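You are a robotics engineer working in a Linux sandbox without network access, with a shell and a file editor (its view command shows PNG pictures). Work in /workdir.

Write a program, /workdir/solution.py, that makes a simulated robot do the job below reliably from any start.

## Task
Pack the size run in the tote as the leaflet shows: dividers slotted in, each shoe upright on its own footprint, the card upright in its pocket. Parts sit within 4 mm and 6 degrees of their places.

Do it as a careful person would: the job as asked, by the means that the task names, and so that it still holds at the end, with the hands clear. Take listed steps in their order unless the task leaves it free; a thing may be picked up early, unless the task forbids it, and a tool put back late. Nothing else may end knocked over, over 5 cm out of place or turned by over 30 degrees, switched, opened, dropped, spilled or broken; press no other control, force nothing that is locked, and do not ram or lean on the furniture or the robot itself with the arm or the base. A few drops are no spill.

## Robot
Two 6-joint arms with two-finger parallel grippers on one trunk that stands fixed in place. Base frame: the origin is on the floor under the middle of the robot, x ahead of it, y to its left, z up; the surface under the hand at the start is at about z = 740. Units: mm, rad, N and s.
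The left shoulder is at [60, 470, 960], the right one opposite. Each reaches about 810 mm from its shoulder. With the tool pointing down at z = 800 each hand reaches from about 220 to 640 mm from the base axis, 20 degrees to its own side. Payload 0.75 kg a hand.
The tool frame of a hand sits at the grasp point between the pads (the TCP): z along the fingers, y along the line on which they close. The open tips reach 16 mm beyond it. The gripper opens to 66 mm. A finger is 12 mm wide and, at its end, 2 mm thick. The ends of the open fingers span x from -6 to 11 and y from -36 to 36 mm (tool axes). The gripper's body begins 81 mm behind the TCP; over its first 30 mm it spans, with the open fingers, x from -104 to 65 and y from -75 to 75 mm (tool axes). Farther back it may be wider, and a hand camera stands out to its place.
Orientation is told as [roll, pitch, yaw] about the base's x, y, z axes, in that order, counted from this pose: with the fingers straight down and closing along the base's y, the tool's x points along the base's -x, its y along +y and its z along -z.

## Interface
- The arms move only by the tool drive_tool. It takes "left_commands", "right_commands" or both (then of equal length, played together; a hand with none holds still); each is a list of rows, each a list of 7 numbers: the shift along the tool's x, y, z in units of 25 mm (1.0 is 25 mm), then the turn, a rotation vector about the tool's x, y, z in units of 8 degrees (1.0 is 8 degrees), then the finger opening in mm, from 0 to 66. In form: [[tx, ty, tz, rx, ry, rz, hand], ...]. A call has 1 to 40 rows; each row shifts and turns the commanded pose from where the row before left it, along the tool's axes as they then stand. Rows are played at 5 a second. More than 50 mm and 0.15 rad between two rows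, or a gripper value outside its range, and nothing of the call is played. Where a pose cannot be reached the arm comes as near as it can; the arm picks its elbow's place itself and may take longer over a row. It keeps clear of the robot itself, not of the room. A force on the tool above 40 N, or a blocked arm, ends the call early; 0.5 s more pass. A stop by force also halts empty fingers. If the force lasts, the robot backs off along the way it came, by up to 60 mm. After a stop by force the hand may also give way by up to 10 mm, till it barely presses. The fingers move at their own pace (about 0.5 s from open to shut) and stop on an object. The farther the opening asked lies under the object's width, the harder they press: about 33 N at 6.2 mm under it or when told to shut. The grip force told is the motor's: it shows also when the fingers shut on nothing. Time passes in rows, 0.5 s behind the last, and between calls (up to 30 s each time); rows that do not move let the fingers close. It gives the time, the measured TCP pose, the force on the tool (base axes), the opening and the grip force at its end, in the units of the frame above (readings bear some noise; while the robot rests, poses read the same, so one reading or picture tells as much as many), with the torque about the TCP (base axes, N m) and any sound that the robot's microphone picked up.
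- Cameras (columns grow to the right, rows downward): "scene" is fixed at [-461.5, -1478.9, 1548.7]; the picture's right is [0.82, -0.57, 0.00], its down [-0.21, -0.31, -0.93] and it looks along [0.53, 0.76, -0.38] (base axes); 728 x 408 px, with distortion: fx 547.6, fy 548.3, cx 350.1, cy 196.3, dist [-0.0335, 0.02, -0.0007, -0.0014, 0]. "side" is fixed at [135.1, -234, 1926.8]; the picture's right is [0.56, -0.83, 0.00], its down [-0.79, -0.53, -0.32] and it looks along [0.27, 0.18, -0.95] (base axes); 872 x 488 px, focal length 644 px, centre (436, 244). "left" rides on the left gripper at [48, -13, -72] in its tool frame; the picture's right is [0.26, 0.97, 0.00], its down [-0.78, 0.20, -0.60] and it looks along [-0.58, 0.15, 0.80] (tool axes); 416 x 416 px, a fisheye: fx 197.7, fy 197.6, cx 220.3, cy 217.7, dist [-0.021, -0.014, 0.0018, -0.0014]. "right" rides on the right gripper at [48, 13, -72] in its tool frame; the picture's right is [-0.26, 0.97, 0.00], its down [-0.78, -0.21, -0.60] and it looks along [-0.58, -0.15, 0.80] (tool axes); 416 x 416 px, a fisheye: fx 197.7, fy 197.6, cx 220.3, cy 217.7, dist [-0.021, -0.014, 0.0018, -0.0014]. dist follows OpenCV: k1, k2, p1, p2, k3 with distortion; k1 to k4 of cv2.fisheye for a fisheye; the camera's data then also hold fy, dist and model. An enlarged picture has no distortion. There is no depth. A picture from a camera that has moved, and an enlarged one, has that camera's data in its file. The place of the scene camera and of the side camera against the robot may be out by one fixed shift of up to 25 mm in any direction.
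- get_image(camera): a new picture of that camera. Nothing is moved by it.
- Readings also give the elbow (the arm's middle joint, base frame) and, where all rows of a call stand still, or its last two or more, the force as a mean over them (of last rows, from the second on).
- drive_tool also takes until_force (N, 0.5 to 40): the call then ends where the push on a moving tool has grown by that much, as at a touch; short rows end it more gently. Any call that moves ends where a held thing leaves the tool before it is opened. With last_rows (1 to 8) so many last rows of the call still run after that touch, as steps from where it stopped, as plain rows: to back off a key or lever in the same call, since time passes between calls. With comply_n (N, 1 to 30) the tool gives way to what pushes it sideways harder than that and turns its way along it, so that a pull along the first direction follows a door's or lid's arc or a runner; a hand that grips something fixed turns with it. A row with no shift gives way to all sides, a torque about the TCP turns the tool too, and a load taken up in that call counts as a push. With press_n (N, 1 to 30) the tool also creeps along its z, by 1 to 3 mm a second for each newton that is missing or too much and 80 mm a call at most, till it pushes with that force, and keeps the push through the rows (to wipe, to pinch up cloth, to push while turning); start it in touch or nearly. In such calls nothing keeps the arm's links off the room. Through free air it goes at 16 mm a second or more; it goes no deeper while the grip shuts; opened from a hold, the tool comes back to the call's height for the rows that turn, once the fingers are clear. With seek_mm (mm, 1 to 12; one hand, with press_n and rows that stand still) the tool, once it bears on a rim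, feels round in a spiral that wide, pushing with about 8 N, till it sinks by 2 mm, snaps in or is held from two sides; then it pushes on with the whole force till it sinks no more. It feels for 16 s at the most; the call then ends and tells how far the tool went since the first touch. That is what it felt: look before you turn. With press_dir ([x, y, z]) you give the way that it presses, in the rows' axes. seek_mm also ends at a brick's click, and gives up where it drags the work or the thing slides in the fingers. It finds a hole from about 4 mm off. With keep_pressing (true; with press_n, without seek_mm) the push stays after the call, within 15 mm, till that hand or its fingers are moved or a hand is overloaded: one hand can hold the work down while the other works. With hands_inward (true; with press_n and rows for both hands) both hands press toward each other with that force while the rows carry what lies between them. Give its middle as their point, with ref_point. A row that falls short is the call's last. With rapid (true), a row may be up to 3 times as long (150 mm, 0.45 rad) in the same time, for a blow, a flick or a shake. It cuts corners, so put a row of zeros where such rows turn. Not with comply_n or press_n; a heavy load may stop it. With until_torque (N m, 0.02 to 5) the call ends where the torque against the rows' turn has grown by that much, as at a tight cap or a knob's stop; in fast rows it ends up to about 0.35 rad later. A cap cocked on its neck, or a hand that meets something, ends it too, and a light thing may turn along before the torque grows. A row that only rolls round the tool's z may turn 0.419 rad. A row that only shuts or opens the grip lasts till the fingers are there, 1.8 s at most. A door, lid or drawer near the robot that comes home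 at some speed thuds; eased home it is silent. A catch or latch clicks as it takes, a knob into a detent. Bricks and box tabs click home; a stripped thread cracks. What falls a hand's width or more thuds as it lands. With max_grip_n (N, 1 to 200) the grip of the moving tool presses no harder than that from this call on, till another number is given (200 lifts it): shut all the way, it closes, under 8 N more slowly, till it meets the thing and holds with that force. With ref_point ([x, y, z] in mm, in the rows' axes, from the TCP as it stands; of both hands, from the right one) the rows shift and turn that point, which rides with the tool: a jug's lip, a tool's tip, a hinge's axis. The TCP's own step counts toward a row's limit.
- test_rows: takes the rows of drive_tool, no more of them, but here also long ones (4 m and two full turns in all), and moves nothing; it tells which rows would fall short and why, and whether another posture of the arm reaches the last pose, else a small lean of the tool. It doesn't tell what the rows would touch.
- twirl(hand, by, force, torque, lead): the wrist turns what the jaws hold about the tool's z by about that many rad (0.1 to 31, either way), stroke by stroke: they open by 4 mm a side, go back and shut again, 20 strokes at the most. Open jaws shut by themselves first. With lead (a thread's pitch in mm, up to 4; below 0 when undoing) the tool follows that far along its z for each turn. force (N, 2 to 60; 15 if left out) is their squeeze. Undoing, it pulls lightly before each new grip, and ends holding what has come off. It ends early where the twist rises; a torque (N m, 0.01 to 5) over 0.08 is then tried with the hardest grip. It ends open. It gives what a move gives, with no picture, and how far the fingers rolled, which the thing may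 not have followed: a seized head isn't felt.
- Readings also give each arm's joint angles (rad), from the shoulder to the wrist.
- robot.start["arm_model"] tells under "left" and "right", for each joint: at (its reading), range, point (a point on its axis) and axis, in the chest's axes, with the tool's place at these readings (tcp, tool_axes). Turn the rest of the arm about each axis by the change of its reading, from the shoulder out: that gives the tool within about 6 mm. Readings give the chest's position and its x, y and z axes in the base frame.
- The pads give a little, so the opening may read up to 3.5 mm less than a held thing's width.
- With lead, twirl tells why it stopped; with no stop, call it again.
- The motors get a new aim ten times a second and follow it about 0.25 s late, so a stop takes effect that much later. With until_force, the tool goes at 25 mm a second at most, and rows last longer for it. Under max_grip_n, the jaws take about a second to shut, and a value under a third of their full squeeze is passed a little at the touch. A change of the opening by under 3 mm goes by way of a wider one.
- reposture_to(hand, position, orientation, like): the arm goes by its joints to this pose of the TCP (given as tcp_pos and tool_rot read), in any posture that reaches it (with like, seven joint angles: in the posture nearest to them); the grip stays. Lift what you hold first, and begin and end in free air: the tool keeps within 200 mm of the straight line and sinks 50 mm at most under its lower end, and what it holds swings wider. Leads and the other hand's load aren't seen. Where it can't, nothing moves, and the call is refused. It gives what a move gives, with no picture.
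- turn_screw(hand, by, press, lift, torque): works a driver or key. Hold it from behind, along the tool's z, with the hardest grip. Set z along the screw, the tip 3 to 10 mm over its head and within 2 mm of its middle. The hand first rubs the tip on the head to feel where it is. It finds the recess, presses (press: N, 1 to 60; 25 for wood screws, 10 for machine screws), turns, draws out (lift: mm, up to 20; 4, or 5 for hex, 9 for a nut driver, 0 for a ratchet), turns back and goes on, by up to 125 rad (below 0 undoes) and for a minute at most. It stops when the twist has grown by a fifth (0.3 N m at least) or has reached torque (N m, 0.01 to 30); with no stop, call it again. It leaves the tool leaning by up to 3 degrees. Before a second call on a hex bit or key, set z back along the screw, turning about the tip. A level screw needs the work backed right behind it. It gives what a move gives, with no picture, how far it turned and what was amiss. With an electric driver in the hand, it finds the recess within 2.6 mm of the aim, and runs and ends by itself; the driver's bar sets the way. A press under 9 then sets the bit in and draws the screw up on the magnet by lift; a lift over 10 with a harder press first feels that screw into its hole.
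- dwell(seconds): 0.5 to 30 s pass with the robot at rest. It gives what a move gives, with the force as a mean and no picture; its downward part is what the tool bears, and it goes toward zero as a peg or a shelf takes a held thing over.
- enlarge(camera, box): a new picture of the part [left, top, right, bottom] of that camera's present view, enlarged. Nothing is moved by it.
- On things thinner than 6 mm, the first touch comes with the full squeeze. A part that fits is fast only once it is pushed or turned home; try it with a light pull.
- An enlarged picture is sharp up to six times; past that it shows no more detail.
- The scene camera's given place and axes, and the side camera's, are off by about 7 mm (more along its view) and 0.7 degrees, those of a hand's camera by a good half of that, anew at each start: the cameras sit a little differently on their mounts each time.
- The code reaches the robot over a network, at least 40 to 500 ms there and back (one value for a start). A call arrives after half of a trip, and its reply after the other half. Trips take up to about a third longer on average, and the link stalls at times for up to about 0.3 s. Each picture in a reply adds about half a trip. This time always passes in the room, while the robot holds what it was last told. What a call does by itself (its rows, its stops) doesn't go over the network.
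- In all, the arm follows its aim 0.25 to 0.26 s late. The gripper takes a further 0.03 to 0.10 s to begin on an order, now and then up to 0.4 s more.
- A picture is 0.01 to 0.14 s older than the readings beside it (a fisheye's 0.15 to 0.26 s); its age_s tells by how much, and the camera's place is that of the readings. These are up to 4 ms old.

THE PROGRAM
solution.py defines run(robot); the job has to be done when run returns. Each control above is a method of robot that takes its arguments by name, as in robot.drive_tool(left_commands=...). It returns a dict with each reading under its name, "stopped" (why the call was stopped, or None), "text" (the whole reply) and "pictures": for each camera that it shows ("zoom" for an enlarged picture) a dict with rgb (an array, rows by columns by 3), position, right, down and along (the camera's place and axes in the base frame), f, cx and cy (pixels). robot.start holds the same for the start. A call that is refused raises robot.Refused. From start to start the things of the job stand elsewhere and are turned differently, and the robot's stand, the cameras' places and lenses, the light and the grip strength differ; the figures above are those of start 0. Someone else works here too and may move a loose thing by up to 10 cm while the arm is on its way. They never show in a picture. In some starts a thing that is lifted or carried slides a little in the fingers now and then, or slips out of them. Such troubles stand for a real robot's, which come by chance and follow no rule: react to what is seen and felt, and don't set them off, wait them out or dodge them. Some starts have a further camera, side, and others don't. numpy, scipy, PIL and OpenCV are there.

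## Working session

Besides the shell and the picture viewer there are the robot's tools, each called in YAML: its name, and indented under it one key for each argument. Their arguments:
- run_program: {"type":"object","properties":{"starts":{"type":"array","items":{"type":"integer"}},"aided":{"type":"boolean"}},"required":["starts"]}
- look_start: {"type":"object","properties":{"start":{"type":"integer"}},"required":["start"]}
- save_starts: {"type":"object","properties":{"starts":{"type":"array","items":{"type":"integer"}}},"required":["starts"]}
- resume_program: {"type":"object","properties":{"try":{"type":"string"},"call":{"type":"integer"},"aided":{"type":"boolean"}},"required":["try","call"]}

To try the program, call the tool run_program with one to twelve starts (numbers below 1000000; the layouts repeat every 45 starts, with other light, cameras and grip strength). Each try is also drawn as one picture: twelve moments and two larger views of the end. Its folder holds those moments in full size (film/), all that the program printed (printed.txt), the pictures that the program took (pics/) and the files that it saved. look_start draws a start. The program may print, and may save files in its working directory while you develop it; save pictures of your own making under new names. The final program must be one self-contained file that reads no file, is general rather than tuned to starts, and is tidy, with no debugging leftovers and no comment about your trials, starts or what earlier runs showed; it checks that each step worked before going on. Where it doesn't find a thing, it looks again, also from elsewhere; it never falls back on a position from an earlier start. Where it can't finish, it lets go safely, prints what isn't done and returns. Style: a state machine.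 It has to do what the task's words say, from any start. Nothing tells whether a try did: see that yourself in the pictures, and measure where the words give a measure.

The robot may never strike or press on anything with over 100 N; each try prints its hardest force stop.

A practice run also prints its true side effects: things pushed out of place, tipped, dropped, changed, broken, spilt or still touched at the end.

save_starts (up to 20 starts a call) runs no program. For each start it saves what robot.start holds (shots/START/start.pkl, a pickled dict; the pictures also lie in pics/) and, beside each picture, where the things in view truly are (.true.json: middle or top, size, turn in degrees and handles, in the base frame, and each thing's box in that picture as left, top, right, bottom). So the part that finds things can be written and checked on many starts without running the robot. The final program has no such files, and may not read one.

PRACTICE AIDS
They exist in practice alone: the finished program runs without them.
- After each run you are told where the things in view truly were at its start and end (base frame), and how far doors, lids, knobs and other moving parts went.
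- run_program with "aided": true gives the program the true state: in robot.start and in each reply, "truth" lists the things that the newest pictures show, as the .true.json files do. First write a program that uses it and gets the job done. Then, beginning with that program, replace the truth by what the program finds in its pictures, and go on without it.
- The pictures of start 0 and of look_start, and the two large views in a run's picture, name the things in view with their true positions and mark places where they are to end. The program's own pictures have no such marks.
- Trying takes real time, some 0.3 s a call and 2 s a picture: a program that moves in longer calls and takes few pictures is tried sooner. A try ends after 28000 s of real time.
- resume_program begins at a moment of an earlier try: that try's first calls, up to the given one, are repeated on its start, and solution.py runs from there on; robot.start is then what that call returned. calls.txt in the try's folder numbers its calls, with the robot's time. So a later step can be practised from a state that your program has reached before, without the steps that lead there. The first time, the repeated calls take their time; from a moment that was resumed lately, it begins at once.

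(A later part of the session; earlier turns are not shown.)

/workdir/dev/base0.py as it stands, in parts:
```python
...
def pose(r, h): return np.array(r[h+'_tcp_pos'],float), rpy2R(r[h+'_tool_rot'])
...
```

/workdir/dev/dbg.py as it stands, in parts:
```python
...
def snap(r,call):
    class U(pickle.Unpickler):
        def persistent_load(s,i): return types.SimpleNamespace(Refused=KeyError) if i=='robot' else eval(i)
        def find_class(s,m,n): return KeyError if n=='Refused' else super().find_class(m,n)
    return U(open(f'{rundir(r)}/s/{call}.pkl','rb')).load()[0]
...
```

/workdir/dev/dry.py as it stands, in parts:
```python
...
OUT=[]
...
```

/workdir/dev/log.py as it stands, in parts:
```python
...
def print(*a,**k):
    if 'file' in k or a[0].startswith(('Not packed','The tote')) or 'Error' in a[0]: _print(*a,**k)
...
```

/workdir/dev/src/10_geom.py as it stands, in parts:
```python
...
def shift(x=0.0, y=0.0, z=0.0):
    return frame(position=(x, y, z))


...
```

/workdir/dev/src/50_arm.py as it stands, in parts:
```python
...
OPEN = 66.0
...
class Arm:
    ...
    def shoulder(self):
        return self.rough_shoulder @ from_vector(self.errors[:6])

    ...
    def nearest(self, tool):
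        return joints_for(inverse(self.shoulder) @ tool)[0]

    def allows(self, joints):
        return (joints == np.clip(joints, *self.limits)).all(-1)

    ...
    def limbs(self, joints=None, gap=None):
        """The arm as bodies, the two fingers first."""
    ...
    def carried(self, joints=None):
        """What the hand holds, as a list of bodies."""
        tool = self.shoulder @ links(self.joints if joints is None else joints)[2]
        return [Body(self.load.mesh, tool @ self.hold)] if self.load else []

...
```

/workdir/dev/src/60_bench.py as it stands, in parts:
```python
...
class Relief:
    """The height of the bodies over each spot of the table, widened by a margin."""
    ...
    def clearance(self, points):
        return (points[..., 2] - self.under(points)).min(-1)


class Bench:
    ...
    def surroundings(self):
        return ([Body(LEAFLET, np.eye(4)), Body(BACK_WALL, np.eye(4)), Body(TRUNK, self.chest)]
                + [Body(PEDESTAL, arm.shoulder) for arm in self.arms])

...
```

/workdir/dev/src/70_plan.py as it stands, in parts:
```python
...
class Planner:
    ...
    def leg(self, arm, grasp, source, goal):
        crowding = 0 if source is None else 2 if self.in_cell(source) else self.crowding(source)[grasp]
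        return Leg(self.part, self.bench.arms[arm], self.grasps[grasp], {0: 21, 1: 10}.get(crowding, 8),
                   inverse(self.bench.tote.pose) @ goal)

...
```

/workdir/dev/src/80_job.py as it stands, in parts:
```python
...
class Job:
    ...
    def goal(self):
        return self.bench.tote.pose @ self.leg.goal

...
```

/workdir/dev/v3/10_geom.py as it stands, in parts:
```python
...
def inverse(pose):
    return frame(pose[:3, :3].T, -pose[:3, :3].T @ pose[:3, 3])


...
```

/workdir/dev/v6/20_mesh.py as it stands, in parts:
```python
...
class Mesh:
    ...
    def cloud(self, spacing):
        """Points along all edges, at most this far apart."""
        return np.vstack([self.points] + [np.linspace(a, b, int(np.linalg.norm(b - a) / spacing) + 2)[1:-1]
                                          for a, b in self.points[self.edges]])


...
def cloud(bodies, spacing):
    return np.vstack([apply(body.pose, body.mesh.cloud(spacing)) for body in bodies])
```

View /workdir/runs/039_start131/film.png

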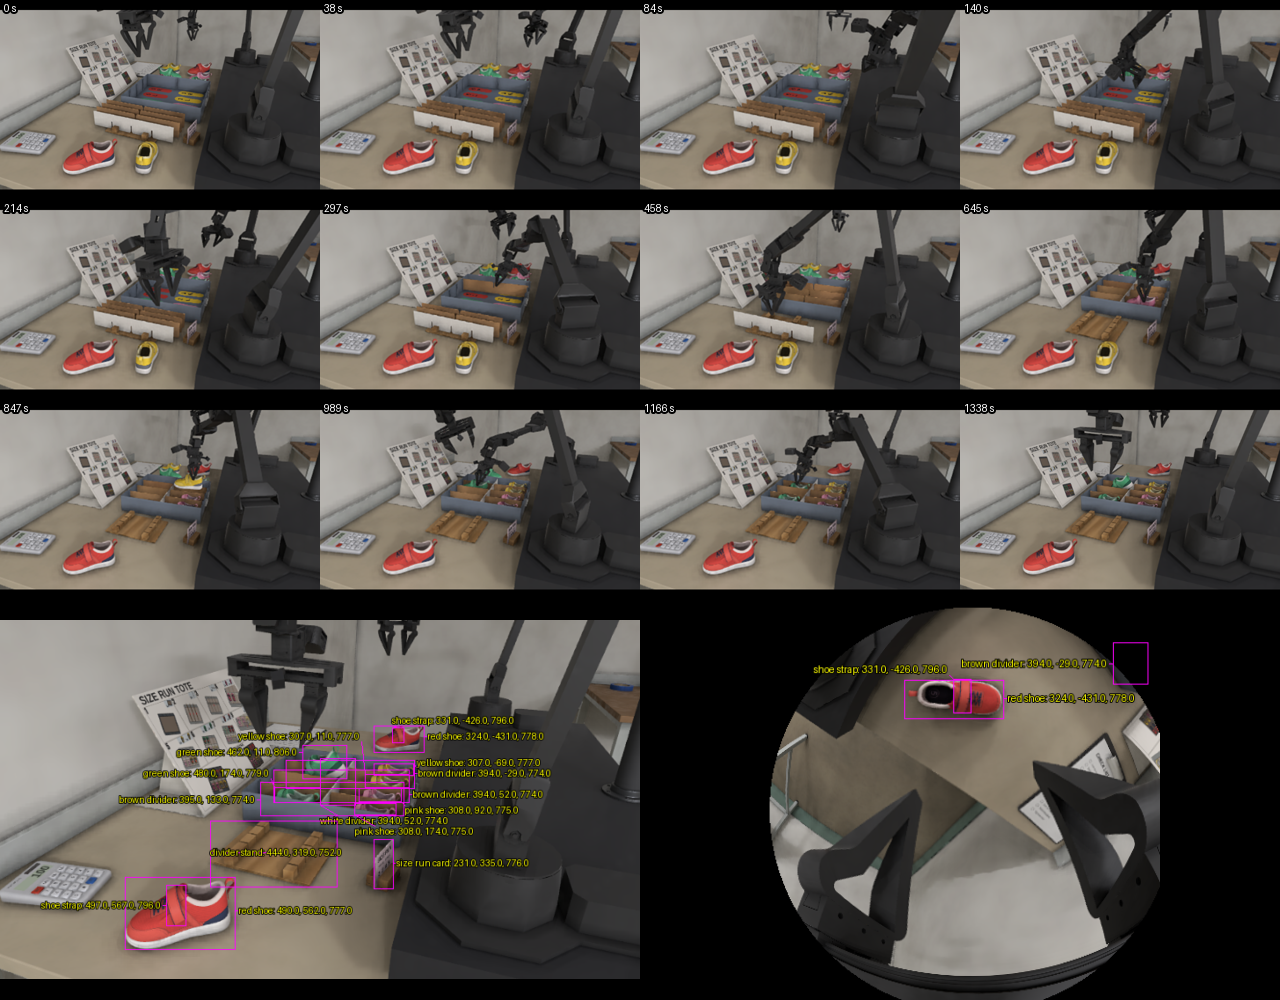

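```bash
cd /workdir; awk '$1>=824 && $1<=859' runs/039_start131/log.txt | grep -v "anchor\|tote \|review" | cut -c1-220 | head -50; for a in "100 640 680" "124 490 520" "41 765 800" "41 945 972"; do set -- $a; echo; awk -v a=$2 -v b=$3 '$1>=a && $1<=b' runs/039_start$1/log.txt | grep "==\|plan 0\|TROUBLE" | grep -v "== \(recover\|survey\|tell\|plan\)" | cut -c1-170; done; grep -A14 "TROUBLE OpenCV" runs/039_start115/log.txt | cut -c1-150 | tail -12;  grep -A40 "TROUBLE OpenCV" runs/039_start115/log.txt | grep File | tail -4
```

```text
824 1214s    ! behind [29.6   3.03] 
827 1217s == survey None 
833 1227s survey [v123]
833 1227s find 2 [ 80. -40.  30.] [(0.13, 0.08), (0.39, 0.3), (0.11, 0.08), (0.3, 0.25), (0.32, 0.25), (0.21, 0.16), (0.12, 0.07), (0.22, 0.18)] 13 [ 96.05 -39.56   0.07] -175.9 [v124]
833 1227s find 2 [112. 152.  30.] [(1.0, 0.79), (0.92, 0.83), (0.29, 0.12), (0.0, 0.0), (0.24, 0.23), (0.29, 0.29), (0.55, 0.43), (0.3, 0.25)] 23 [ 84.95 127.03  -0.27] 1.3 [v125]
842 1249s fallen [ 80. -40.  65.] [137, 123, 113, 106, 104, 103, 98, 96, 89, 82] [(0.94, 0.68), (0.31, 0.2), (0.19, 0.12), (0.21, 0.13)] 383 [ 43.98 -36.51  36.62] [-0.62 31.52 -0.79] [v126]
842 1249s   lies right green shoe 0.94 True est [ 62.5 -36.2  66.8] -0.6 31.5 true [ 62.5 -38.   67. ] -1.0 32 
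842 1249s == tell_feet None 
842 1249s == plan None 
842 1249s   righting right green shoe 6.5 274 
842 1249s plan 0 right green shoe [left at [-19.  -0.  43.] pitch 45 roll 0 flip 1 w 45/47/66 -> [-119.  415.   -0.] [180.   0.   0.] ] 
842 1249s == pick right green shoe 
845 1288s   refit right green shoe 0.92 122 [ 0.16  0.16  1.6   0.48  0.41 -0.54] est [ 61.9 -36.8  68.3] -0.9 31.9 true [ 62.5 -38.   67. ] -1.0 32 [v127]
848 1293s   refit right green shoe 0.96 158 [-0.12 -0.75  0.43 -0.42  0.18  0.44] est [ 61.7 -37.5  68.7] -0.7 32.1 true [ 62.5 -38.   67. ] -1.0 32 [v128]
850 1295s     lower 53 stray 0.5 lag -0.4 [-2.8  5.3  0.7] 66.0 
851 1296s     lower 44 stray 2.2 lag 0.3 [ 2.  -1.9  1.9] 66.0 
852 1297s     lower 35 stray 0.5 lag 0.2 [-0.4  1.2  1.8] 66.0 
853 1298s     lower 27 stray 0.8 lag 2.1 [ 0.4 -1.7  1.8] 66.0 
854 1299s     lower 19 stray 1.1 lag 1.6 [ 1.2 -1.3  2.7] 66.0 
855 1300s     lower 14 stray 1.2 lag -1.6 [-1.8  3.3  1.3] 66.0 
856 1300s     lower 6 stray 0.8 lag 1.9 [ 1.  -1.3  2. ] 66.0 
857 1301s     lower 0 stray 0.6 lag 0.0 [ 0.5 -1.6  2.6] 66.0 
858 1303s   gap 45.7 45.3 46.5 
859 1306s == carry right green shoe 
859 1306s TROUBLE the left arm finds no free way  
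859 1306s == recover right green shoe 
859 1306s == carry right green shoe 
859 1306s TROUBLE the left arm finds no free way  
859 1306s == recover right green shoe 
859 1306s == carry right green shoe 
859 1306s TROUBLE the left arm finds no free way  
859 1306s == recover right green shoe 
859 1306s == carry right green shoe 
859 1306s TROUBLE the left arm finds no free way  
859 1306s == recover right green shoe 
859 1306s == carry right green shoe 
859 1306s TROUBLE the left arm finds no free way  
859 1306s == recover right green shoe 
859 1306s == carry right green shoe 
859 1306s TROUBLE the left arm finds no free way  
859 1306s == recover right green shoe 
859 1306s == carry right green shoe 
859 1306s TROUBLE the left arm finds no free way  
859 1306s == recover right green shoe 
859 1306s == carry right green shoe 
859 1306s TROUBLE the left arm finds no free way  
859 1306s == recover right green shoe 
859 1306s == carry right green shoe 
859 1306s TROUBLE the left arm finds no free way  
859 1306s == recover right green shoe 

641 1054s == release right yellow shoe 
645 1060s == check right yellow shoe 
648 1062s plan 0 left green shoe [right at [-19.   0.  53.] pitch 30 roll 0 flip 0 w 45/45/66 -> [ 86. 122.   4.] [0. 0. 0.] ] 
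648 1062s == pick left green shoe 
649 1074s TROUBLE the right arm finds no free way  
655 1082s plan 0 left green shoe [right at [-19.   0.  46.] pitch 10 roll 8 flip 0 w 45/45/66 -> [ 86. 122.   4.] [0. 0. 0.] ] 
655 1082s == pick left green shoe 
655 1082s TROUBLE the right arm finds no free way  
661 1095s plan 0 left green shoe [right at [-19.   0.  46.] pitch 0 roll 0 flip 1 w 45/45/66 -> [  88. -495.    0.] [-90.   0.   0.] ] 
661 1095s == pick left green shoe 
661 1095s TROUBLE the right arm finds no free way  
667 1108s plan 0 left green shoe [right at [-19.   0.  53.] pitch 30 roll 0 flip 0 w 45/45/66 -> [ 86. 122.   4.] [0. 0. 0.] ] 
667 1108s == pick left green shoe 
667 1108s TROUBLE the right arm finds no free way  
673 1121s plan 0 left green shoe [right at [-19.   0.  46.] pitch 10 roll 8 flip 0 w 45/45/66 -> [ 86. 122.   4.] [0. 0. 0.] ] 
673 1121s == pick left green shoe 
673 1121s TROUBLE the right arm finds no free way  
679 1134s plan 0 left green shoe [right at [-19.   0.  46.] pitch -15 roll 0 flip 0 w 45/45/66 -> [  88. -495.    0.] [-90.   0.   0.] ] 
679 1134s == pick left green shoe 

493 772s == release right pink shoe 
497 778s == check right pink shoe 
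500 779s plan 0 left yellow shoe [left at [-18.   0.  42.] pitch 0 roll 0 flip 0 w 43/43/64 -> [-87. -40.   4.] [-0.  0.  0.] ] 
500 779s == pick left yellow shoe 
501 795s TROUBLE the left arm finds no free way  
507 802s plan 0 left yellow shoe [left at [-18.   0.  42.] pitch 5 roll 0 flip 0 w 43/43/64 -> [-87. -40.   4.] [-0.  0.  0.] ] 
507 802s == pick left yellow shoe 
507 802s TROUBLE the left arm finds no free way  
513 818s plan 0 left yellow shoe [left at [-18.   0.  46.] pitch -20 roll 0 flip 1 w 43/43/64 -> [-87. -40.   4.] [-0.  0.  0.] ] 
513 818s == pick left yellow shoe 
513 818s TROUBLE the left arm finds no free way  
519 833s plan 0 left yellow shoe [left at [-18.   0.  42.] pitch -10 roll 0 flip 0 w 43/43/64 -> [-87. -40.   4.] [-0.  0.  0.] ] 
519 833s == pick left yellow shoe 

766 1423s == release right green shoe 
770 1430s == check right green shoe 
773 1432s plan 0 left red shoe [right at [-20.   0.  49.] pitch 25 roll 0 flip 0 w 48/48/66 -> [ 86. -40.   4.] [-0.  0.  0.] ] 
773 1432s == pick left red shoe 
774 1445s TROUBLE the right arm finds no free way  
780 1454s plan 0 left red shoe [right at [-20.   0.  49.] pitch 25 roll 0 flip 0 w 48/48/66 -> [ 86. -40.   4.] [-0.  0.  0.] ] 
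780 1454s == pick left red shoe 
780 1454s TROUBLE the right arm finds no free way  
786 1469s plan 0 left red shoe [right at [-20.   0.  49.] pitch 25 roll 0 flip 0 w 48/48/66 -> [ 86. -40.   4.] [-0.  0.  0.] ] 
786 1469s == pick left red shoe 
786 1469s TROUBLE the right arm finds no free way  
792 1486s plan 0 left red shoe [right at [-20.   0.  49.] pitch 0 roll 0 flip 1 w 48/48/66 -> [  91. -495.    0.] [90.  0.  0.] ] 
792 1486s == pick left red shoe 
792 1486s TROUBLE the right arm finds no free way  
798 1504s plan 0 left red shoe [right at [-20.   0.  49.] pitch -10 roll 0 flip 0 w 48/48/66 -> [  91. -495.    0.] [90.  0.  0.] ] 
798 1504s == pick left red shoe 

945 1783s == release right red shoe 
949 1790s == check right red shoe 
952 1792s plan 0 card [left at [ 0.  0. 50.] pitch 0 roll 0 flip 0 w 2/2/22 -> [-177.    0.   30.] [-90.   0.   0.] ] 
952 1792s == pick card 
953 1800s TROUBLE the left arm finds no free way  
959 1808s plan 0 card [left at [ 0.  0. 50.] pitch 0 roll 0 flip 1 w 2/2/22 -> [-177.    0.   30.] [-90.   0.   0.] ] 
959 1808s == pick card 
959 1808s TROUBLE the left arm finds no free way  
965 1818s plan 0 card [left at [-26.   0.  50.] pitch 10 roll 0 flip 0 w 2/2/22 -> [-177.    0.   30.] [-90.   0.   0.] ] 
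965 1818s == pick card 
965 1818s TROUBLE the left arm finds no free way  
971 1828s plan 0 card [left at [-26.   0.  50.] pitch 10 roll 0 flip 1 w 2/2/22 -> [-177.    0.   30.] [-90.   0.   0.] ] 
971 1828s == pick card 
    state = state()
  File "solution.py", line 1857, in calibrate
    self.bench.calibrate(arm)
    ~~~~~~~~~~~~~~~~~~~~^^^^^
  File "solution.py", line 1319, in calibrate
    if not any(self.learn(arm, view, 240, range(-24, 25, 8)) for view in self.views_round_tote(arm)):
           ~~~^^^^^^^^^^^^^^^^^^^^^^^^^^^^^^^^^^^^^^^^^^^^^^^^^^^^^^^^^^^^^^^^^^^^^^^^^^^^^^^^^^^^^^
  File "solution.py", line 1319, in <genexpr>
    if not any(self.learn(arm, view, 240, range(-24, 25, 8)) for view in self.views_round_tote(arm)):
               ~~~~~~~~~~^^^^^^^^^^^^^^^^^^^^^^^^^^^^^^^^^^^
  File "solution.py", line 1309, in learn
    arm.balances.append(view.floor_balance(self.tote))
  File "solution.py", line 1309, in learn
  File "solution.py", line 535, in floor_balance
  File "solution.py", line 503, in find_borders
  File "solution.py", line 459, in colours
```

```bash
cd /workdir; head -8 runs/039_start115/log.txt | cut -c1-200; grep -v "^ \|^Trace\|^$" runs/039_start115/log.txt | sed -n 5,14p | cut -c1-200; awk '$1>=1092 && $1<=1165' runs/039_start112/log.txt | grep -v "anchor\|tote \|review" | cut -c1-190; grep -n "def floor_balance" -A12 dev/src/40_vision.py
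```

```text
0 0s == begin None 
2 2s == calibrate None 
6 7s sight 0.9 600 [ 17.62 -52.24  -7.14  -0.4    1.7   -1.16] [v0]
6 7s TROUBLE OpenCV(4.12.0) /io/opencv/modules/imgproc/src/imgwarp.cpp:1703: error: (-215:Assertion failed) !_map1.empty() in function 'remap'
 Traceback (most recent call last):
  File "solution.py", line 1709, in run
    state = state()
  File "solution.py", line 1857, in calibrate
cv2.error: OpenCV(4.12.0) /io/opencv/modules/imgproc/src/imgwarp.cpp:1703: error: (-215:Assertion failed) !_map1.empty() in function 'remap'
6 7s == recover None 
6 7s == calibrate None 
9 10s sight 0.93 577 [-0.21  2.04 -6.62 -0.27  1.75  0.17] [v1]
9 10s   misses right 0.0 [-13.5   -0.99  -2.49  -0.05  -0.1    0.     0.    -0.38  -0.36  -0.84  -0.66  -0.04   0.08  -0.24   0.08  -0.03  -0.04  -0.03] 
12 17s sight 0.95 634 [ 2.47 -3.27  3.62  1.22 -0.74  0.1 ] [v2]
12 17s   misses right 0.1 [-20.22   9.54   1.73  -0.04  -0.08  -1.14  -0.1    0.13  -0.04  -0.63  -1.11  -1.31  -2.74  -1.88  -3.44  -0.34  -0.04  -0.08] 
15 23s sight 0.96 612 [ 0.6   0.79  1.17 -0.02 -0.11 -0.13] [v3]
15 23s   misses right 0.8 [-18.23   8.47   1.69  -0.16  -0.1   -0.95  -0.09  -0.07   0.23  -0.56  -1.23  -1.11  -2.52  -1.73  -3.82  -0.38  -0.06  -0.08] 
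18 31s sight 0.92 547 [ 1.85  0.5   1.21  0.14 -0.3  -0.2 ] [v4]
1092 1538s     settle 1.3 8.2 [10.2 10.7 -4.4] 
1093 1539s     settle 1.2 9.0 [ 9.8 10.7 -3.8] 
1094 1540s     settle 2.1 6.8 [-5.1 -6.5  1.2] 
1095 1541s     settle 1.6 8.2 [-5.4 -6.2  1.5] 
1096 1542s     lower 0 stray 1.4 lag 7.0 [-7.3 -6.2  4.6] 53.8 
1097 1543s     lower 0 stray 3.0 lag 6.6 [-1.4  0.1  4.7] 53.8 
1098 1543s     settle 1.8 7.8 [ 7.5  7.8 -4.7] 
1099 1544s     lower 0 stray 1.4 lag 6.8 [-2.2 -0.3  5.6] 53.6 
1100 1545s     lower 0 stray 3.4 lag 4.8 [-7.3 -6.5  8. ] 53.6 
1102 1547s     settle 0.9 10.5 [-7.9 -7.9  2.4] 
1103 1548s     lower 5 stray 1.3 lag 1.5 [-8.2 -7.3  3.8] 53.7 
1104 1549s     lower 0 stray 3.3 lag 4.9 [-8.  -8.1  5.7] 53.7 
1105 1549s     settle 4.5 5.2 [ 9.5 12.1 -2.5] 
1106 1550s     settle 2.4 6.3 [-7.3 -6.   5. ] 
1107 1551s     lower 0 stray 4.2 lag 5.3 [-7.2 -5.6  5.7] 53.6 
1108 1552s     settle 4.0 5.1 [ 9.6 11.  -2.6] 
1109 1553s     settle 3.8 4.8 [-8.  -5.5  5.8] 
1110 1553s     settle 3.3 5.4 [-7.2 -6.3  5.2] 
1111 1554s     settle 4.9 3.7 [0.9 3.7 6.1] 
1112 1555s     settle 3.6 4.5 [ 7.5 10.9 -3.8] 
1113 1556s     lower 0 stray 2.5 lag 4.9 [-7.  -2.7  7. ] 53.3 
1114 1557s     settle 3.1 5.7 [ 9.8 13.6 -1.1] 
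1115 1557s    ! behind [23.46  2.26] 
1115 1557s     settle 3.9 5.8 [-4.4  0.1  7.7] 
1116 1558s    ! behind [24.57  2.13] 
1116 1558s     settle 3.2 4.9 [-8.9 -5.4  6.8] 
1117 1559s    ! behind [26.07  2.38] 
1117 1559s     settle 2.9 6.2 [ 9.9 13.  -0.3] 
1118 1560s    ! behind [27.    2.42] 
1118 1560s     settle 2.6 5.9 [ 9.2 13.3 -2.1] 
1119 1560s    ! behind [29.81  2.71] 
1119 1560s     lower 0 stray 2.0 lag 5.4 [-9.5 -4.1  9.4] 53.1 
1120 1562s TROUBLE the right hand meets something on its way down  
1120 1562s == recover right green shoe 
1121 1563s == survey None 
1127 1571s survey [v151]
1127 1571s == tell_feet None 
1127 1571s == plan None 
1127 1571s plan 0 right green shoe [right at [-19.   0.  53.] pitch 50 roll 8 flip 0 w 45/45/53 -> [86. 40. 10.] [0. 0. 0.] ] 
1127 1571s == pick right green shoe 
1130 1578s   refit right green shoe 0.89 99 [ 0.05  1.    0.09 -0.19  0.63  0.08] est [83.7 42.5 39. ] 0.4 0.5 true [86.5 43.  39. ] 0.0 0 [v152]
1133 1582s   refit right green shoe 0.8 108 [ 0.5  -0.68  0.24 -0.06 -0.15 -0.26] est [84.1 41.8 39.3] 0.1 0.5 true [86.5 43.  39. ] 0.0 0 [v153]
1135 1584s     lower 32 stray 0.9 lag -1.7 [-5.4 -4.3  1.6] 53.6 
1136 1585s     lower 23 stray 0.4 lag 0.8 [-0.8 -1.2  2.5] 53.6 
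1137 1586s     lower 16 stray 0.5 lag 0.7 [-1.2 -1.8  2.7] 53.6 
1138 1587s     lower 8 stray 1.5 lag 3.8 [-7.1 -7.2  2.4] 53.6 
1139 1588s     lower 6 stray 1.7 lag 4.2 [-4.1 -4.6  1.9] 53.6 
1140 1588s     lower 5 stray 0.4 lag -0.2 [ -7.7 -10.    2.2] 53.6 
1141 1589s     lower 0 stray 3.1 lag 1.8 [-6.5 -8.1  3.8] 53.6 
1142 1590s     settle 2.4 2.5 [-5.3 -6.4  4. ] 
1143 1591s     lower 0 stray 2.5 lag 2.6 [-5.2 -6.8  3.2] 53.5 
1144 1592s     settle 2.1 2.6 [ 9.2 13.1 -2.9] 
1145 1592s     lower 0 stray 3.1 lag 2.3 [0.6 1.8 9.5] 53.1 
1146 1594s     settle 3.2 2.4 [-6.  -7.   5.3] 
1147 1594s     settle 2.6 3.2 [ 9.6 12.7 -4. ] 
1148 1595s     settle 1.4 3.1 [-7.3 -7.7  5.1] 
1149 1596s     lower 0 stray 2.0 lag 3.4 [3.2 5.1 7.2] 53.6 
1150 1597s     lower 0 stray 2.1 lag 2.9 [3.2 6.2 8.6] 53.5 
1151 1597s     lower 0 stray 2.5 lag 1.3 [6.7 9.5 9.9] 53.5 
1152 1598s     settle 2.1 2.8 [3.7 3.3 8.2] 
1153 1599s     lower 0 stray 1.7 lag 2.8 [11.  12.6  6.1] 52.7 
1154 1600s     lower 0 stray 1.2 lag 3.9 [6.  9.1 6.2] 52.9 
1155 1601s     lower 0 stray 1.5 lag 2.4 [-4.5 -3.9  8.3] 52.8 
1156 1601s    ! behind [22.97  2.76] 
1156 1601s     lower 0 stray 1.8 lag 3.0 [-3.7 -1.2  8.4] 52.8 
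1157 1602s    ! behind [24.85  2.82] 
1157 1602s     lower 0 stray 1.7 lag 3.4 [-0.9  2.3  9.6] 53.3 
1158 1603s    ! behind [23.82  2.89] 
1158 1603s     settle 1.7 3.0 [ 6.3 10.2  1.3] 
1159 1604s    ! behind [24.14  2.47] 
1159 1604s     settle 0.8 3.6 [ 9.5 11.7  1.2] 
1160 1605s   gap 44.5 45.3 45.3 
1161 1607s == carry right green shoe 
1163 1609s == set_down right green shoe 
177:    def floor_balance(self, tote):
178-        """The channel gains that give the tote's floor its proper tint beside the footprints."""
179-        points, across, behind, ahead = self.outline(tote, [])
180-        found = self.find_borders(points, across, behind, ahead, 3)[1] & (behind <= RED)
181-        seen = np.median(tint(self.colours((unit(points) + across * 4 / self.f)[None]))[0, found], 0)
182-        red, blue, _ = np.exp(1.06 * (TINTS[BLUE] - seen))
183-        return self.gains * np.array([red, 1, blue])
184-
185-
186-class Fit:
187-    """Moves a rigid group of bodies till their borders lie on those in the views.
188-
189-    The pose is that of the first body. sigma tells how well it is known beforehand, along the
```

```bash
cd /workdir; awk '$1>=960 && $1<=1092 || $1>=1163 && $1<=1200' runs/039_start112/log.txt | grep  "==\|plan 0\|check\|miss\|load\|TROUBLE\|refit" | cut -c1-190; sed -n 1,176p dev/src/40_vision.py
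```

```text
970 1366s   load left green shoe 0.81 180 [-0.3  -2.09 -0.4  -0.07  0.36 -0.25] est [ 84.1 121.1  51.6] -0.7 1.4 true [ 85.5 121.   52. ] 0.0 1 [v135]
977 1378s == release left green shoe 
981 1383s == check left green shoe 
984 1384s   check left green shoe 0.91 243 [-0.71  1.44 -0.14 -0.02  0.    0.89] est [ 84.4 123.2  39.3] 0.7 0.0 true [ 86.5 121.   39. ] 0.0 0 [v136]
984 1384s   miss 0.4 True 
984 1384s == plan left green shoe 
984 1384s plan 0 right green shoe [right at [-19.   0.  46.] pitch -15 roll 0 flip 1 w 45/45/66 -> [   3. -575.    0.] [30.  0.  0.] ] 
984 1384s == pick right green shoe 
988 1397s   refit right green shoe 0.93 110 [-0.82  1.34 -2.09  0.44  0.37 -0.25] est [  98.2 -324.5   34.1] -176.8 0.4 true [ 100.5 -325.    35. ] 183.0 0 [v137]
991 1400s   refit right green shoe 0.09 13 [  5.92 -10.26  -0.22   0.2    0.19 -15.38] est [ 104.2 -334.9   33.9] 167.8 0.5 true [  36.5 -359.    35. ] 189.0 0 [v138]
991 1400s TROUBLE the right green shoe is not where it was  
991 1400s == recover right green shoe 
991 1400s == survey None 
997 1409s == tell_feet None 
997 1409s == plan None 
997 1409s plan 0 right green shoe [right at [-19.   0.  46.] pitch 0 roll 0 flip 1 w 45/45/66 -> [   3. -595.    0.] [0. 0. 0.] ] 
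997 1409s == pick right green shoe 
1000 1419s   refit right green shoe 0.92 111 [-1.21  0.07 -0.22 -0.23  0.48  0.02] est [  34.2 -358.6   33.6] -170.7 0.6 true [  36.5 -359.    35. ] 189.0 0 [v141]
1003 1422s   refit right green shoe 0.92 153 [ 0.27 -0.38  0.9   0.17  0.09 -0.05] est [  34.5 -359.    34.4] -170.8 0.8 true [  36.5 -359.    35. ] 189.0 0 [v142]
1011 1431s == carry right green shoe 
1013 1440s == lay_aside right green shoe 
1024 1449s == release right green shoe 
1028 1454s == check right green shoe 
1030 1455s   refit right green shoe 0.88 114 [-1.51 -0.96 -1.54  0.28  0.28 -0.27] est [  -1.3 -595.6   33.9] -0.3 0.4 true [   0.5 -596.    35. ] 0.0 0 [v143]
1030 1455s == plan right green shoe 
1030 1455s plan 0 right green shoe [right at [-19.   0.  53.] pitch 45 roll 12 flip 0 w 45/45/66 -> [86. 41. 14.] [-0.  0.  0.] ] 
1030 1455s == pick right green shoe 
1033 1467s   refit right green shoe 0.89 119 [ 1.19 -0.39  0.3  -0.46 -0.45  0.09] est [  -0.4 -595.7   34.2] -0.2 0.2 true [   0.5 -596.    35. ] 0.0 0 [v144]
1036 1470s   refit right green shoe 0.94 174 [-0.46 -0.92  0.18 -0.01  0.06 -0.1 ] est [  -0.8 -596.6   34.3] -0.3 0.2 true [   0.5 -596.    35. ] 0.0 0 [v145]
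1046 1480s == carry right green shoe 
1048 1487s == set_down right green shoe 
1052 1492s   load right green shoe 0.84 327 [-0.41  1.04  0.27 -0.31  0.54  0.59] est [ 83.9  41.9 125.7] 0.3 0.6 true [ 84.5  41.  126. ] 0.0 0 [v146]
1061 1501s   load right green shoe 0.78 194 [ 1.98 -1.96 -0.62  0.63  0.24 -0.48] est [86.6 40.3 63.1] -0.3 0.9 true [85.5 41.  63. ] 0.0 1 [v147]
1063 1507s == release right green shoe 
1067 1513s == check right green shoe 
1070 1514s   check right green shoe 0.94 235 [-0.72  2.42  0.04  0.09 -0.07  0.66] est [84.6 43.  39.4] 0.5 0.1 true [85.5 42.  39. ] 0.0 0 [v148]
1070 1514s   miss 0.63 False 
1070 1514s == plan right green shoe 
1070 1514s plan 0 right green shoe [right at [-19.   0.  53.] pitch 45 roll 12 flip 0 w 45/45/53 -> [86. 40. 14.] [0. 0. 0.] ] 
1070 1514s == pick right green shoe 
1074 1523s   refit right green shoe 0.9 113 [ 1.36 -0.33 -0.77 -0.15  0.11  0.1 ] est [84.5 41.4 38.7] 0.3 0.1 true [85.5 42.  39. ] 0.0 0 [v149]
1077 1526s   refit right green shoe 0.88 130 [ 0.24 -0.42  0.26 -0.18 -0.5  -0.17] est [84.4 41.1 38.9] 0.2 0.5 true [85.5 42.  39. ] 0.0 0 [v150]
1163 1609s == set_down right green shoe 
1167 1612s   load right green shoe 0.89 355 [ 0.76 -1.39  0.06  1.01 -0.04 -0.76] est [ 82.9  37.7 120. ] -0.9 0.8 true [ 84.5  38.  120. ] -1.0 1 [v154]
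1177 1625s   load right green shoe 0.83 177 [ 0.95  0.21  0.09 -0.3   0.27 -0.36] est [84.9 38.2 59.1] -0.7 0.5 true [85.5 38.  59. ] 0.0 1 [v155]
1185 1636s == release right green shoe 
1189 1642s == check right green shoe 
1192 1643s   check right green shoe 0.94 244 [-0.14  0.01 -0.09  0.03 -0.04  0.14] est [86.6 38.6 39.3] -0.2 0.1 true [86.5 40.  39. ] 0.0 0 [v156]
1192 1643s   miss 0.04 True 
1192 1643s == plan right green shoe 
1192 1643s plan 0 left red shoe [right at [-20.   0.  53.] pitch 30 roll 0 flip 0 w 48/48/66 -> [ 86. -40.   4.] [-0.  0.  0.] ] 
1192 1643s == pick left red shoe 
1196 1654s   refit left red shoe 0.93 152 [ 0.59  0.56 -0.95  0.09 -0.43 -0.31] est [ -89.7 -502.5   36.5] 33.7 0.3 true [ -88.5 -501.    38. ] 34.0 0 [v157]
1199 1656s   refit left red shoe 0.93 193 [-0.65 -0.17  0.66  0.04  0.22  0.27] est [ -90.2 -502.7   37.1] 34.0 0.1 true [ -88.5 -501.    38. ] 34.0 0 [v158]
# ---------------------------------------------------------------- pictures

# Per material: its tint, and how much each part of the tint varies.
TINTS, TINT_SPREADS = np.hsplit(np.float32([
    [0.52, 0.22, 1.00, 0.16, 0.10, 0.12],
    [0.19, -1.15, 1.00, 0.10, 0.28, 0.12],
    [-0.65, -0.30, 0.96, 0.22, 0.12, 0.12],
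    [1.10, -0.08, 1.00, 0.22, 0.12, 0.12],
    [0.35, -0.44, 0.90, 0.08, 0.11, 0.12],
    [-0.08, 0.14, 0.92, 0.05, 0.06, 0.09],
    [0.14, 0.07, 1.05, 0.05, 0.05, 0.07],
    [0.00, 0.00, 0.68, 0.12, 0.12, 0.08],
    [0.03, -0.03, 1.04, 0.045, 0.055, 0.09],
    [0.05, -0.19, 1.07, 0.03, 0.04, 0.06],
    [0.12, -0.17, 0.98, 0.06, 0.07, 0.10]]), 2)
ON_TABLE = spread((10, 10, 1.5), (0.7, 0.7, 6))     # how far a standing thing may be from where it is expected


def tint(rgb):
    """log(R/G), log(B/G) and, with a small weight, the log of the brightness."""
    logs = np.log(np.maximum(rgb, 0) + 6)
    return np.stack([logs[..., 0] - logs[..., 1], logs[..., 2] - logs[..., 1], 0.2 * logs.max(-1)], -1)


def grey_balance(rgb):
    """Channel gains that make the palest parts of a picture neutral."""
    pixels = cv2.GaussianBlur(rgb.astype(np.float32), (0, 0), 1.5).reshape(-1, 3)
    pixels = pixels[pixels.max(1) < 250]
    pale = np.median(pixels[pixels.min(1) >= np.percentile(pixels.min(1), 92)], 0) + 1
    return pale[1] / pale * np.float32([1.02, 1, 0.98])


def cast(camera, rays, bodies):
    """Per unit ray, given in the camera's axes: the distance, the material and the index of the first body met."""
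    depth = np.full(len(rays), np.inf)
    material, owner = np.full(len(rays), ANY), np.full(len(rays), -1)
    for index, body in enumerate(bodies):
        points = apply(inverse(camera) @ body.pose, body.mesh.points)
        middle = unit(unit(points).mean(0))
        width = (unit(points) @ middle).min()
        near = np.flatnonzero(rays @ middle >= (width if width > 0 else -1))
        a, b, c = points[body.mesh.faces.T]
        normals = np.cross(b - a, c - a)
        height = (normals * a).sum(1)
        front = np.flatnonzero(height < -1e-9)
        if not len(near) or not len(front):
            continue
        inside = np.ones((len(near), len(front)), bool)
        for p, q in ((a, b), (b, c), (c, a)):
            inside &= rays[near] @ np.cross(p[front], q[front]).T <= 0
        ray, face = np.nonzero(inside)
        ray, face = near[ray], front[face]
        far = height[face] / (rays[ray] * normals[face]).sum(1)
        order = np.argsort(-far)
        order = order[far[order] < depth[ray[order]]]
        ray = ray[order]
        depth[ray], material[ray], owner[ray] = far[order], body.mesh.materials[face[order]], index
    return depth, material, owner


class View:
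    """A picture, its lens and the pose of its camera."""

    def __init__(self, picture, pose, gains):
        self.pose, self.gains = pose, gains
        self.f = picture["f"]
        self.focal = np.array([self.f, picture.get("fy", self.f)])
        self.centre = np.array([picture["cx"], picture["cy"]]) - 0.5
        self.fisheye = picture["dist"] if picture.get("model") == "fisheye" else None
        self.rgb = picture["rgb"].astype(np.float32) * np.float32(gains)
        self.size = np.array(self.rgb.shape[1::-1])
        self.covers = []

    def shares(self):
        """Per pixel, how likely each material is, in a frame of zeros."""
        tints = tint(cv2.GaussianBlur(self.rgb, (0, 0), 0.7))
        distance = (((tints[:, :, None] - TINTS) / TINT_SPREADS) ** 2).sum(-1)
        odds = (1 + distance / 12) ** -7.5 / TINT_SPREADS.prod(1) ** 0.5
        return np.pad(odds / odds.sum(-1, keepdims=True), ((1, 1), (1, 1), (0, 0)))

    def pixels(self, rays):
        """Where rays, given in the camera's axes, meet the picture."""
        if self.fisheye is None:
            scale = 1 / np.maximum(rays[..., 2], 1e-6)
        else:
            across = np.hypot(rays[..., 0], rays[..., 1]) + 1e-9
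            angle = np.minimum(np.arctan2(across, rays[..., 2]), 1.3)
            scale = angle * np.polyval(np.r_[self.fisheye[::-1], 1].astype(angle.dtype), angle ** 2) / across
        return rays[..., :2] * scale[..., None] * self.focal + self.centre

    def shows(self, rays):
        pixels = self.pixels(rays)
        inside = ((pixels > 1) & (pixels < self.size - 2)).all(-1)
        return inside & (unit(rays)[..., 2] > np.cos(61 * DEG))

    def share(self, rays, materials):
        """How surely the picture has these materials along these rays."""
        pixels = np.clip(np.rint(self.pixels(rays)) + 1, 0, self.size + 1).astype(int)
        return self.shares[pixels[..., 1], pixels[..., 0], materials]

    def colours(self, rays):
        pixels = np.clip(self.pixels(rays), -1, 9999).astype(np.float32)
        return cv2.remap(self.rgb, pixels[..., 0], pixels[..., 1], cv2.INTER_CUBIC)

    def local(self, body):
        return apply(inverse(self.pose) @ body.pose, body.mesh.points)

    def outline(self, body, others):
        """Points on the visible borders between the body's materials and what lies beside them.

        Returns the points and the directions across the border, in the camera's axes, and the
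        materials behind and ahead of it; the one behind is the more distinctive.
        """
        mesh, points = body.mesh, self.local(body)
        a, b, c = points[mesh.faces.T]
        front = (np.cross(b - a, c - a) * a).sum(1) < 0
        one, two = mesh.sides.T
        painted = front[one] & (mesh.materials[one] != mesh.materials[two])
        start, end = points[mesh.edges[(front[one] != front[two]) | painted].T]
        counts = np.ceil(np.linalg.norm(unit(start) - unit(end), axis=1) * self.f / 4).astype(int)
        edge = np.repeat(np.arange(len(counts)), counts)
        part = ((np.arange(len(edge)) - (np.cumsum(counts) - counts)[edge] + 0.5) / counts[edge])[:, None]
        start, end = start[edge], end[edge]
        first = (1 - part) / np.linalg.norm(start, axis=1, keepdims=True)
        second = part / np.linalg.norm(end, axis=1, keepdims=True)
        points, across = (first * start + second * end) / (first + second), unit(np.cross(start, end))
        keep = self.shows(points)
        points, across = points[keep], across[keep]

        probes = unit(points)[:, None] + across[:, None] * np.array([-2.5, -0.3, 0.3, 2.5])[:, None] / self.f
        bodies = [body] + [other for other in others if other is not body]
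        depth, material, owner = (x.reshape(-1, 4) for x in cast(self.pose, unit(probes.reshape(-1, 3)), bodies))
        distance = np.linalg.norm(points, axis=1)
        keep = (material[:, 0] == material[:, 1]) & (material[:, 2] == material[:, 3])
        keep &= (material[:, 1] != material[:, 2]) & (owner[:, 1:3] == 0).any(1)
        keep &= depth[:, 1:3].max(1) > distance - 1
        keep &= ((owner[:, 1:3] == 0) | (depth[:, 1:3] > distance[:, None] - 1)).all(1)
        keep &= self.shows(probes).all(1) & (material.min(1) < BEIGE) & (material.max(1) < VAGUE)
        covered = cast(self.pose, unit(probes[:, ::3].reshape(-1, 3)), self.covers)[0].reshape(-1, 2).min(1)
        keep &= covered > distance
        flip = np.where(material[:, 1] < material[:, 2], 1, -1)[:, None]
        return points[keep], (across * flip)[keep], material[keep, 1:3].min(1), material[keep, 1:3].max(1)

    def find_borders(self, points, across, behind, ahead, reach):
        """How far along across, in pixels, one material gives way to the other, and whether it does."""
        steps = np.arange(-reach - 2.75, reach + 3, 0.5)
        tints = tint(self.colours(unit(points)[:, None] + across[:, None] * steps[:, None] / self.f))
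        total = np.pad(np.cumsum(tints, 1), ((0, 0), (1, 0), (0, 0)))
        before, after = (total[:, 6:-6] - total[:, :-12]) / 6, (total[:, 12:] - total[:, 6:-6]) / 6
        base = TINTS[np.minimum(ahead, BEIGE)][:, None]
        contrast = np.linalg.norm(TINTS[behind][:, None] - base, axis=-1)
        direction = unit(TINTS[behind][:, None] - base)
        along = ((before - base) * direction).sum(-1)
        astray = np.linalg.norm((before - base - along[..., None] * direction) * (1, 1, 0.4), axis=-1)
        drop = ((before - after) * direction).sum(-1) / contrast * np.clip(along / contrast / 0.4, 0, 1)
        drop /= 1 + (astray / (0.13 + 0.2 * np.abs(along))) ** 4
        pale = np.isin(ahead, (WHITE, CREAM))[:, None] & (np.linalg.norm(after - base, axis=-1) < 0.2)
        drop = np.maximum(drop, 2 * pale * (after - before)[..., 2])    # deep shade beside white has no hue
        places = steps[5:-6] + 0.25
        best = (np.tanh(drop) * (1 - 0.3 * (places / reach) ** 2)).argmax(1)
        offset, found = places[best], drop[np.arange(len(best)), best] > 0.22

        steps = np.arange(-4, 4.1, 0.5)
        rays = unit(points)[:, None] + across[:, None] * (offset[:, None] + steps)[..., None] / self.f
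        colours = self.colours(rays)
        before, after = colours[:, 2:5].mean(1), colours[:, 12:15].mean(1)
        by_hue = (behind == BROWN)[:, None]             # a board's lit edge is brighter than both its sides
        change = unit(np.where(by_hue, unit(after) - unit(before), after - before))
        slope = np.maximum(((colours[:, 2:] - colours[:, :-2]) * change[:, None]).sum(-1), 1e-3)
        centre = np.zeros(len(best))
        for width in (1.6, 1.2, 1.2):
            weight = slope ** 2 * np.exp(-0.5 * ((steps[1:-1] - centre[:, None]) / width) ** 2)
            centre = weight @ steps[1:-1] / weight.sum(1)
        return offset + centre, found & self.shows(rays).all(1)
```

```bash
cd /workdir/dev; export OMP_NUM_THREADS=1; cat > t43.py <<'E'
from dry import *
job=snap(sys.argv[1],int(sys.argv[2])); b=job.bench
for a in b.arms: a.robot=types.SimpleNamespace(Refused=KeyError)
st=job.plan
try:
    while st and st.__name__!='check': st=st()
    print('fine',OUT[-1])
except NoWay as e:
    print(st.__name__,e,OUT[-1]); leg=job.leg; arm=leg.arm
    tool=job.goal@inverse(arm.hold) if arm.load else leg.part.pose@leg.grasp.pose
    for h in (60,90,105,123,153):
        j=arm.nearest(shift(z=h)@tool); P=cloud(arm.limbs(j,OPEN)[:4]+arm.carried(j),15)
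        print(h,arm.allows(j),j,[round(float(Relief([s],10).clearance(P))) for s in b.surroundings()],np.hypot(*(P-arm.shoulder[:3,3])[:,:2].T).min().round())
E
python3 t43.py 039_start131 842; python3 t43.py 039_start100 648;  python3 t43.py 039_start124 500;  python3 t43.py 039_start41 773; python3 t43.py 039_start41 952
```

```text
carry the left arm finds no free way plan 0 right green shoe [left at [-19.  -0.  43.] pitch 45 roll 0 flip 1 w 45/47/66 -> [-119.  415.   -0.] [180.   0.   0.] ]
60 True [-0.04  0.41  1.98 -0.01  1.53 -0.01] [62, 62, -17, -193, 62] 130.0
90 True [-0.04  0.33  1.97 -0.01  1.62 -0.01] [92, 92, 13, -163, 92] 118.0
105 True [-0.04  0.3   1.96 -0.01  1.66 -0.02] [107, 107, 28, -148, 107] 110.0
123 True [-0.04  0.27  1.94 -0.01  1.72 -0.02] [125, 125, 46, -130, 125] 100.0
153 True [-0.04  0.21  1.9  -0.01  1.81 -0.02] [155, 155, 76, -100, 155] 86.0
pick the right arm finds no free way plan 0 left green shoe [right at [-19.   0.  53.] pitch 30 roll 0 flip 0 w 45/45/66 -> [ 86. 122.   4.] [0. 0. 0.] ]
60 True [ 0.64 -0.27  2.71 -0.87  0.42  1.46] [107, 107, 85, 107, -63] 14.0
90 True [ 0.64 -0.38  2.66 -0.66  0.54  1.22] [137, 137, 115, 137, -33] 9.0
105 True [ 0.64 -0.43  2.63 -0.59  0.6   1.13] [152, 152, 130, 152, -18] 8.0
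123 True [ 0.64 -0.48  2.59 -0.52  0.68  1.06] [170, 170, 148, 170, 0] 5.0
153 True [ 0.64 -0.54  2.52 -0.45  0.79  0.96] [200, 200, 178, 200, 30] 8.0
pick the left arm finds no free way plan 0 left yellow shoe [left at [-18.   0.  42.] pitch 0 roll 0 flip 0 w 43/43/64 -> [-87. -40.   4.] [-0.  0.  0.] ]
60 True [ 0.05 -0.18  2.55 -0.01  0.8  -0.53] [96, 96, 96, -80, 96] 8.0
90 True [ 0.05 -0.26  2.5  -0.01  0.93 -0.53] [126, 126, 126, -50, 126] 18.0
105 True [ 0.05 -0.3   2.47 -0.01  1.   -0.53] [141, 141, 141, -35, 141] 16.0
123 True [ 0.05 -0.34  2.43 -0.01  1.08 -0.53] [159, 159, 159, -17, 159] 14.0
153 True [ 0.05 -0.4   2.36 -0.01  1.2  -0.54] [189, 189, 189, 13, 189] 14.0
pick the right arm finds no free way plan 0 left red shoe [right at [-20.   0.  49.] pitch 25 roll 0 flip 0 w 48/48/66 -> [ 86. -40.   4.] [-0.  0.  0.] ]
60 True [-0.07 -0.29  2.69  0.58  0.45 -1.11] [103, 103, 103, 103, -66] 14.0
90 True [-0.07 -0.4   2.63  0.45  0.59 -0.95] [133, 133, 133, 133, -36] 9.0
105 True [-0.07 -0.44  2.6   0.4   0.66 -0.9 ] [148, 148, 148, 148, -21] 9.0
123 True [-0.07 -0.48  2.56  0.37  0.73 -0.85] [166, 166, 166, 166, -3] 7.0
153 True [-0.07 -0.54  2.49  0.32  0.86 -0.78] [196, 196, 196, 196, 27] 7.0
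pick the left arm finds no free way plan 0 card [left at [ 0.  0. 50.] pitch 0 roll 0 flip 0 w 2/2/22 -> [-177.    0.   30.] [-90.   0.   0.] ]
60 True [-0.72 -0.23  2.53  0.01  0.84 -2.05] [111, 111, 36, -62, 111] 14.0
90 True [-0.72 -0.32  2.47  0.01  0.97 -2.04] [141, 141, 66, -32, 141] 15.0
105 True [-0.72 -0.35  2.44  0.01  1.04 -2.04] [156, 156, 81, -17, 156] 13.0
123 True [-0.72 -0.38  2.4   0.01  1.11 -2.04] [174, 174, 99, 1, 174] 12.0
153 True [-0.72 -0.43  2.33  0.01  1.23 -2.04] [204, 204, 129, 31, 204] 11.0
```

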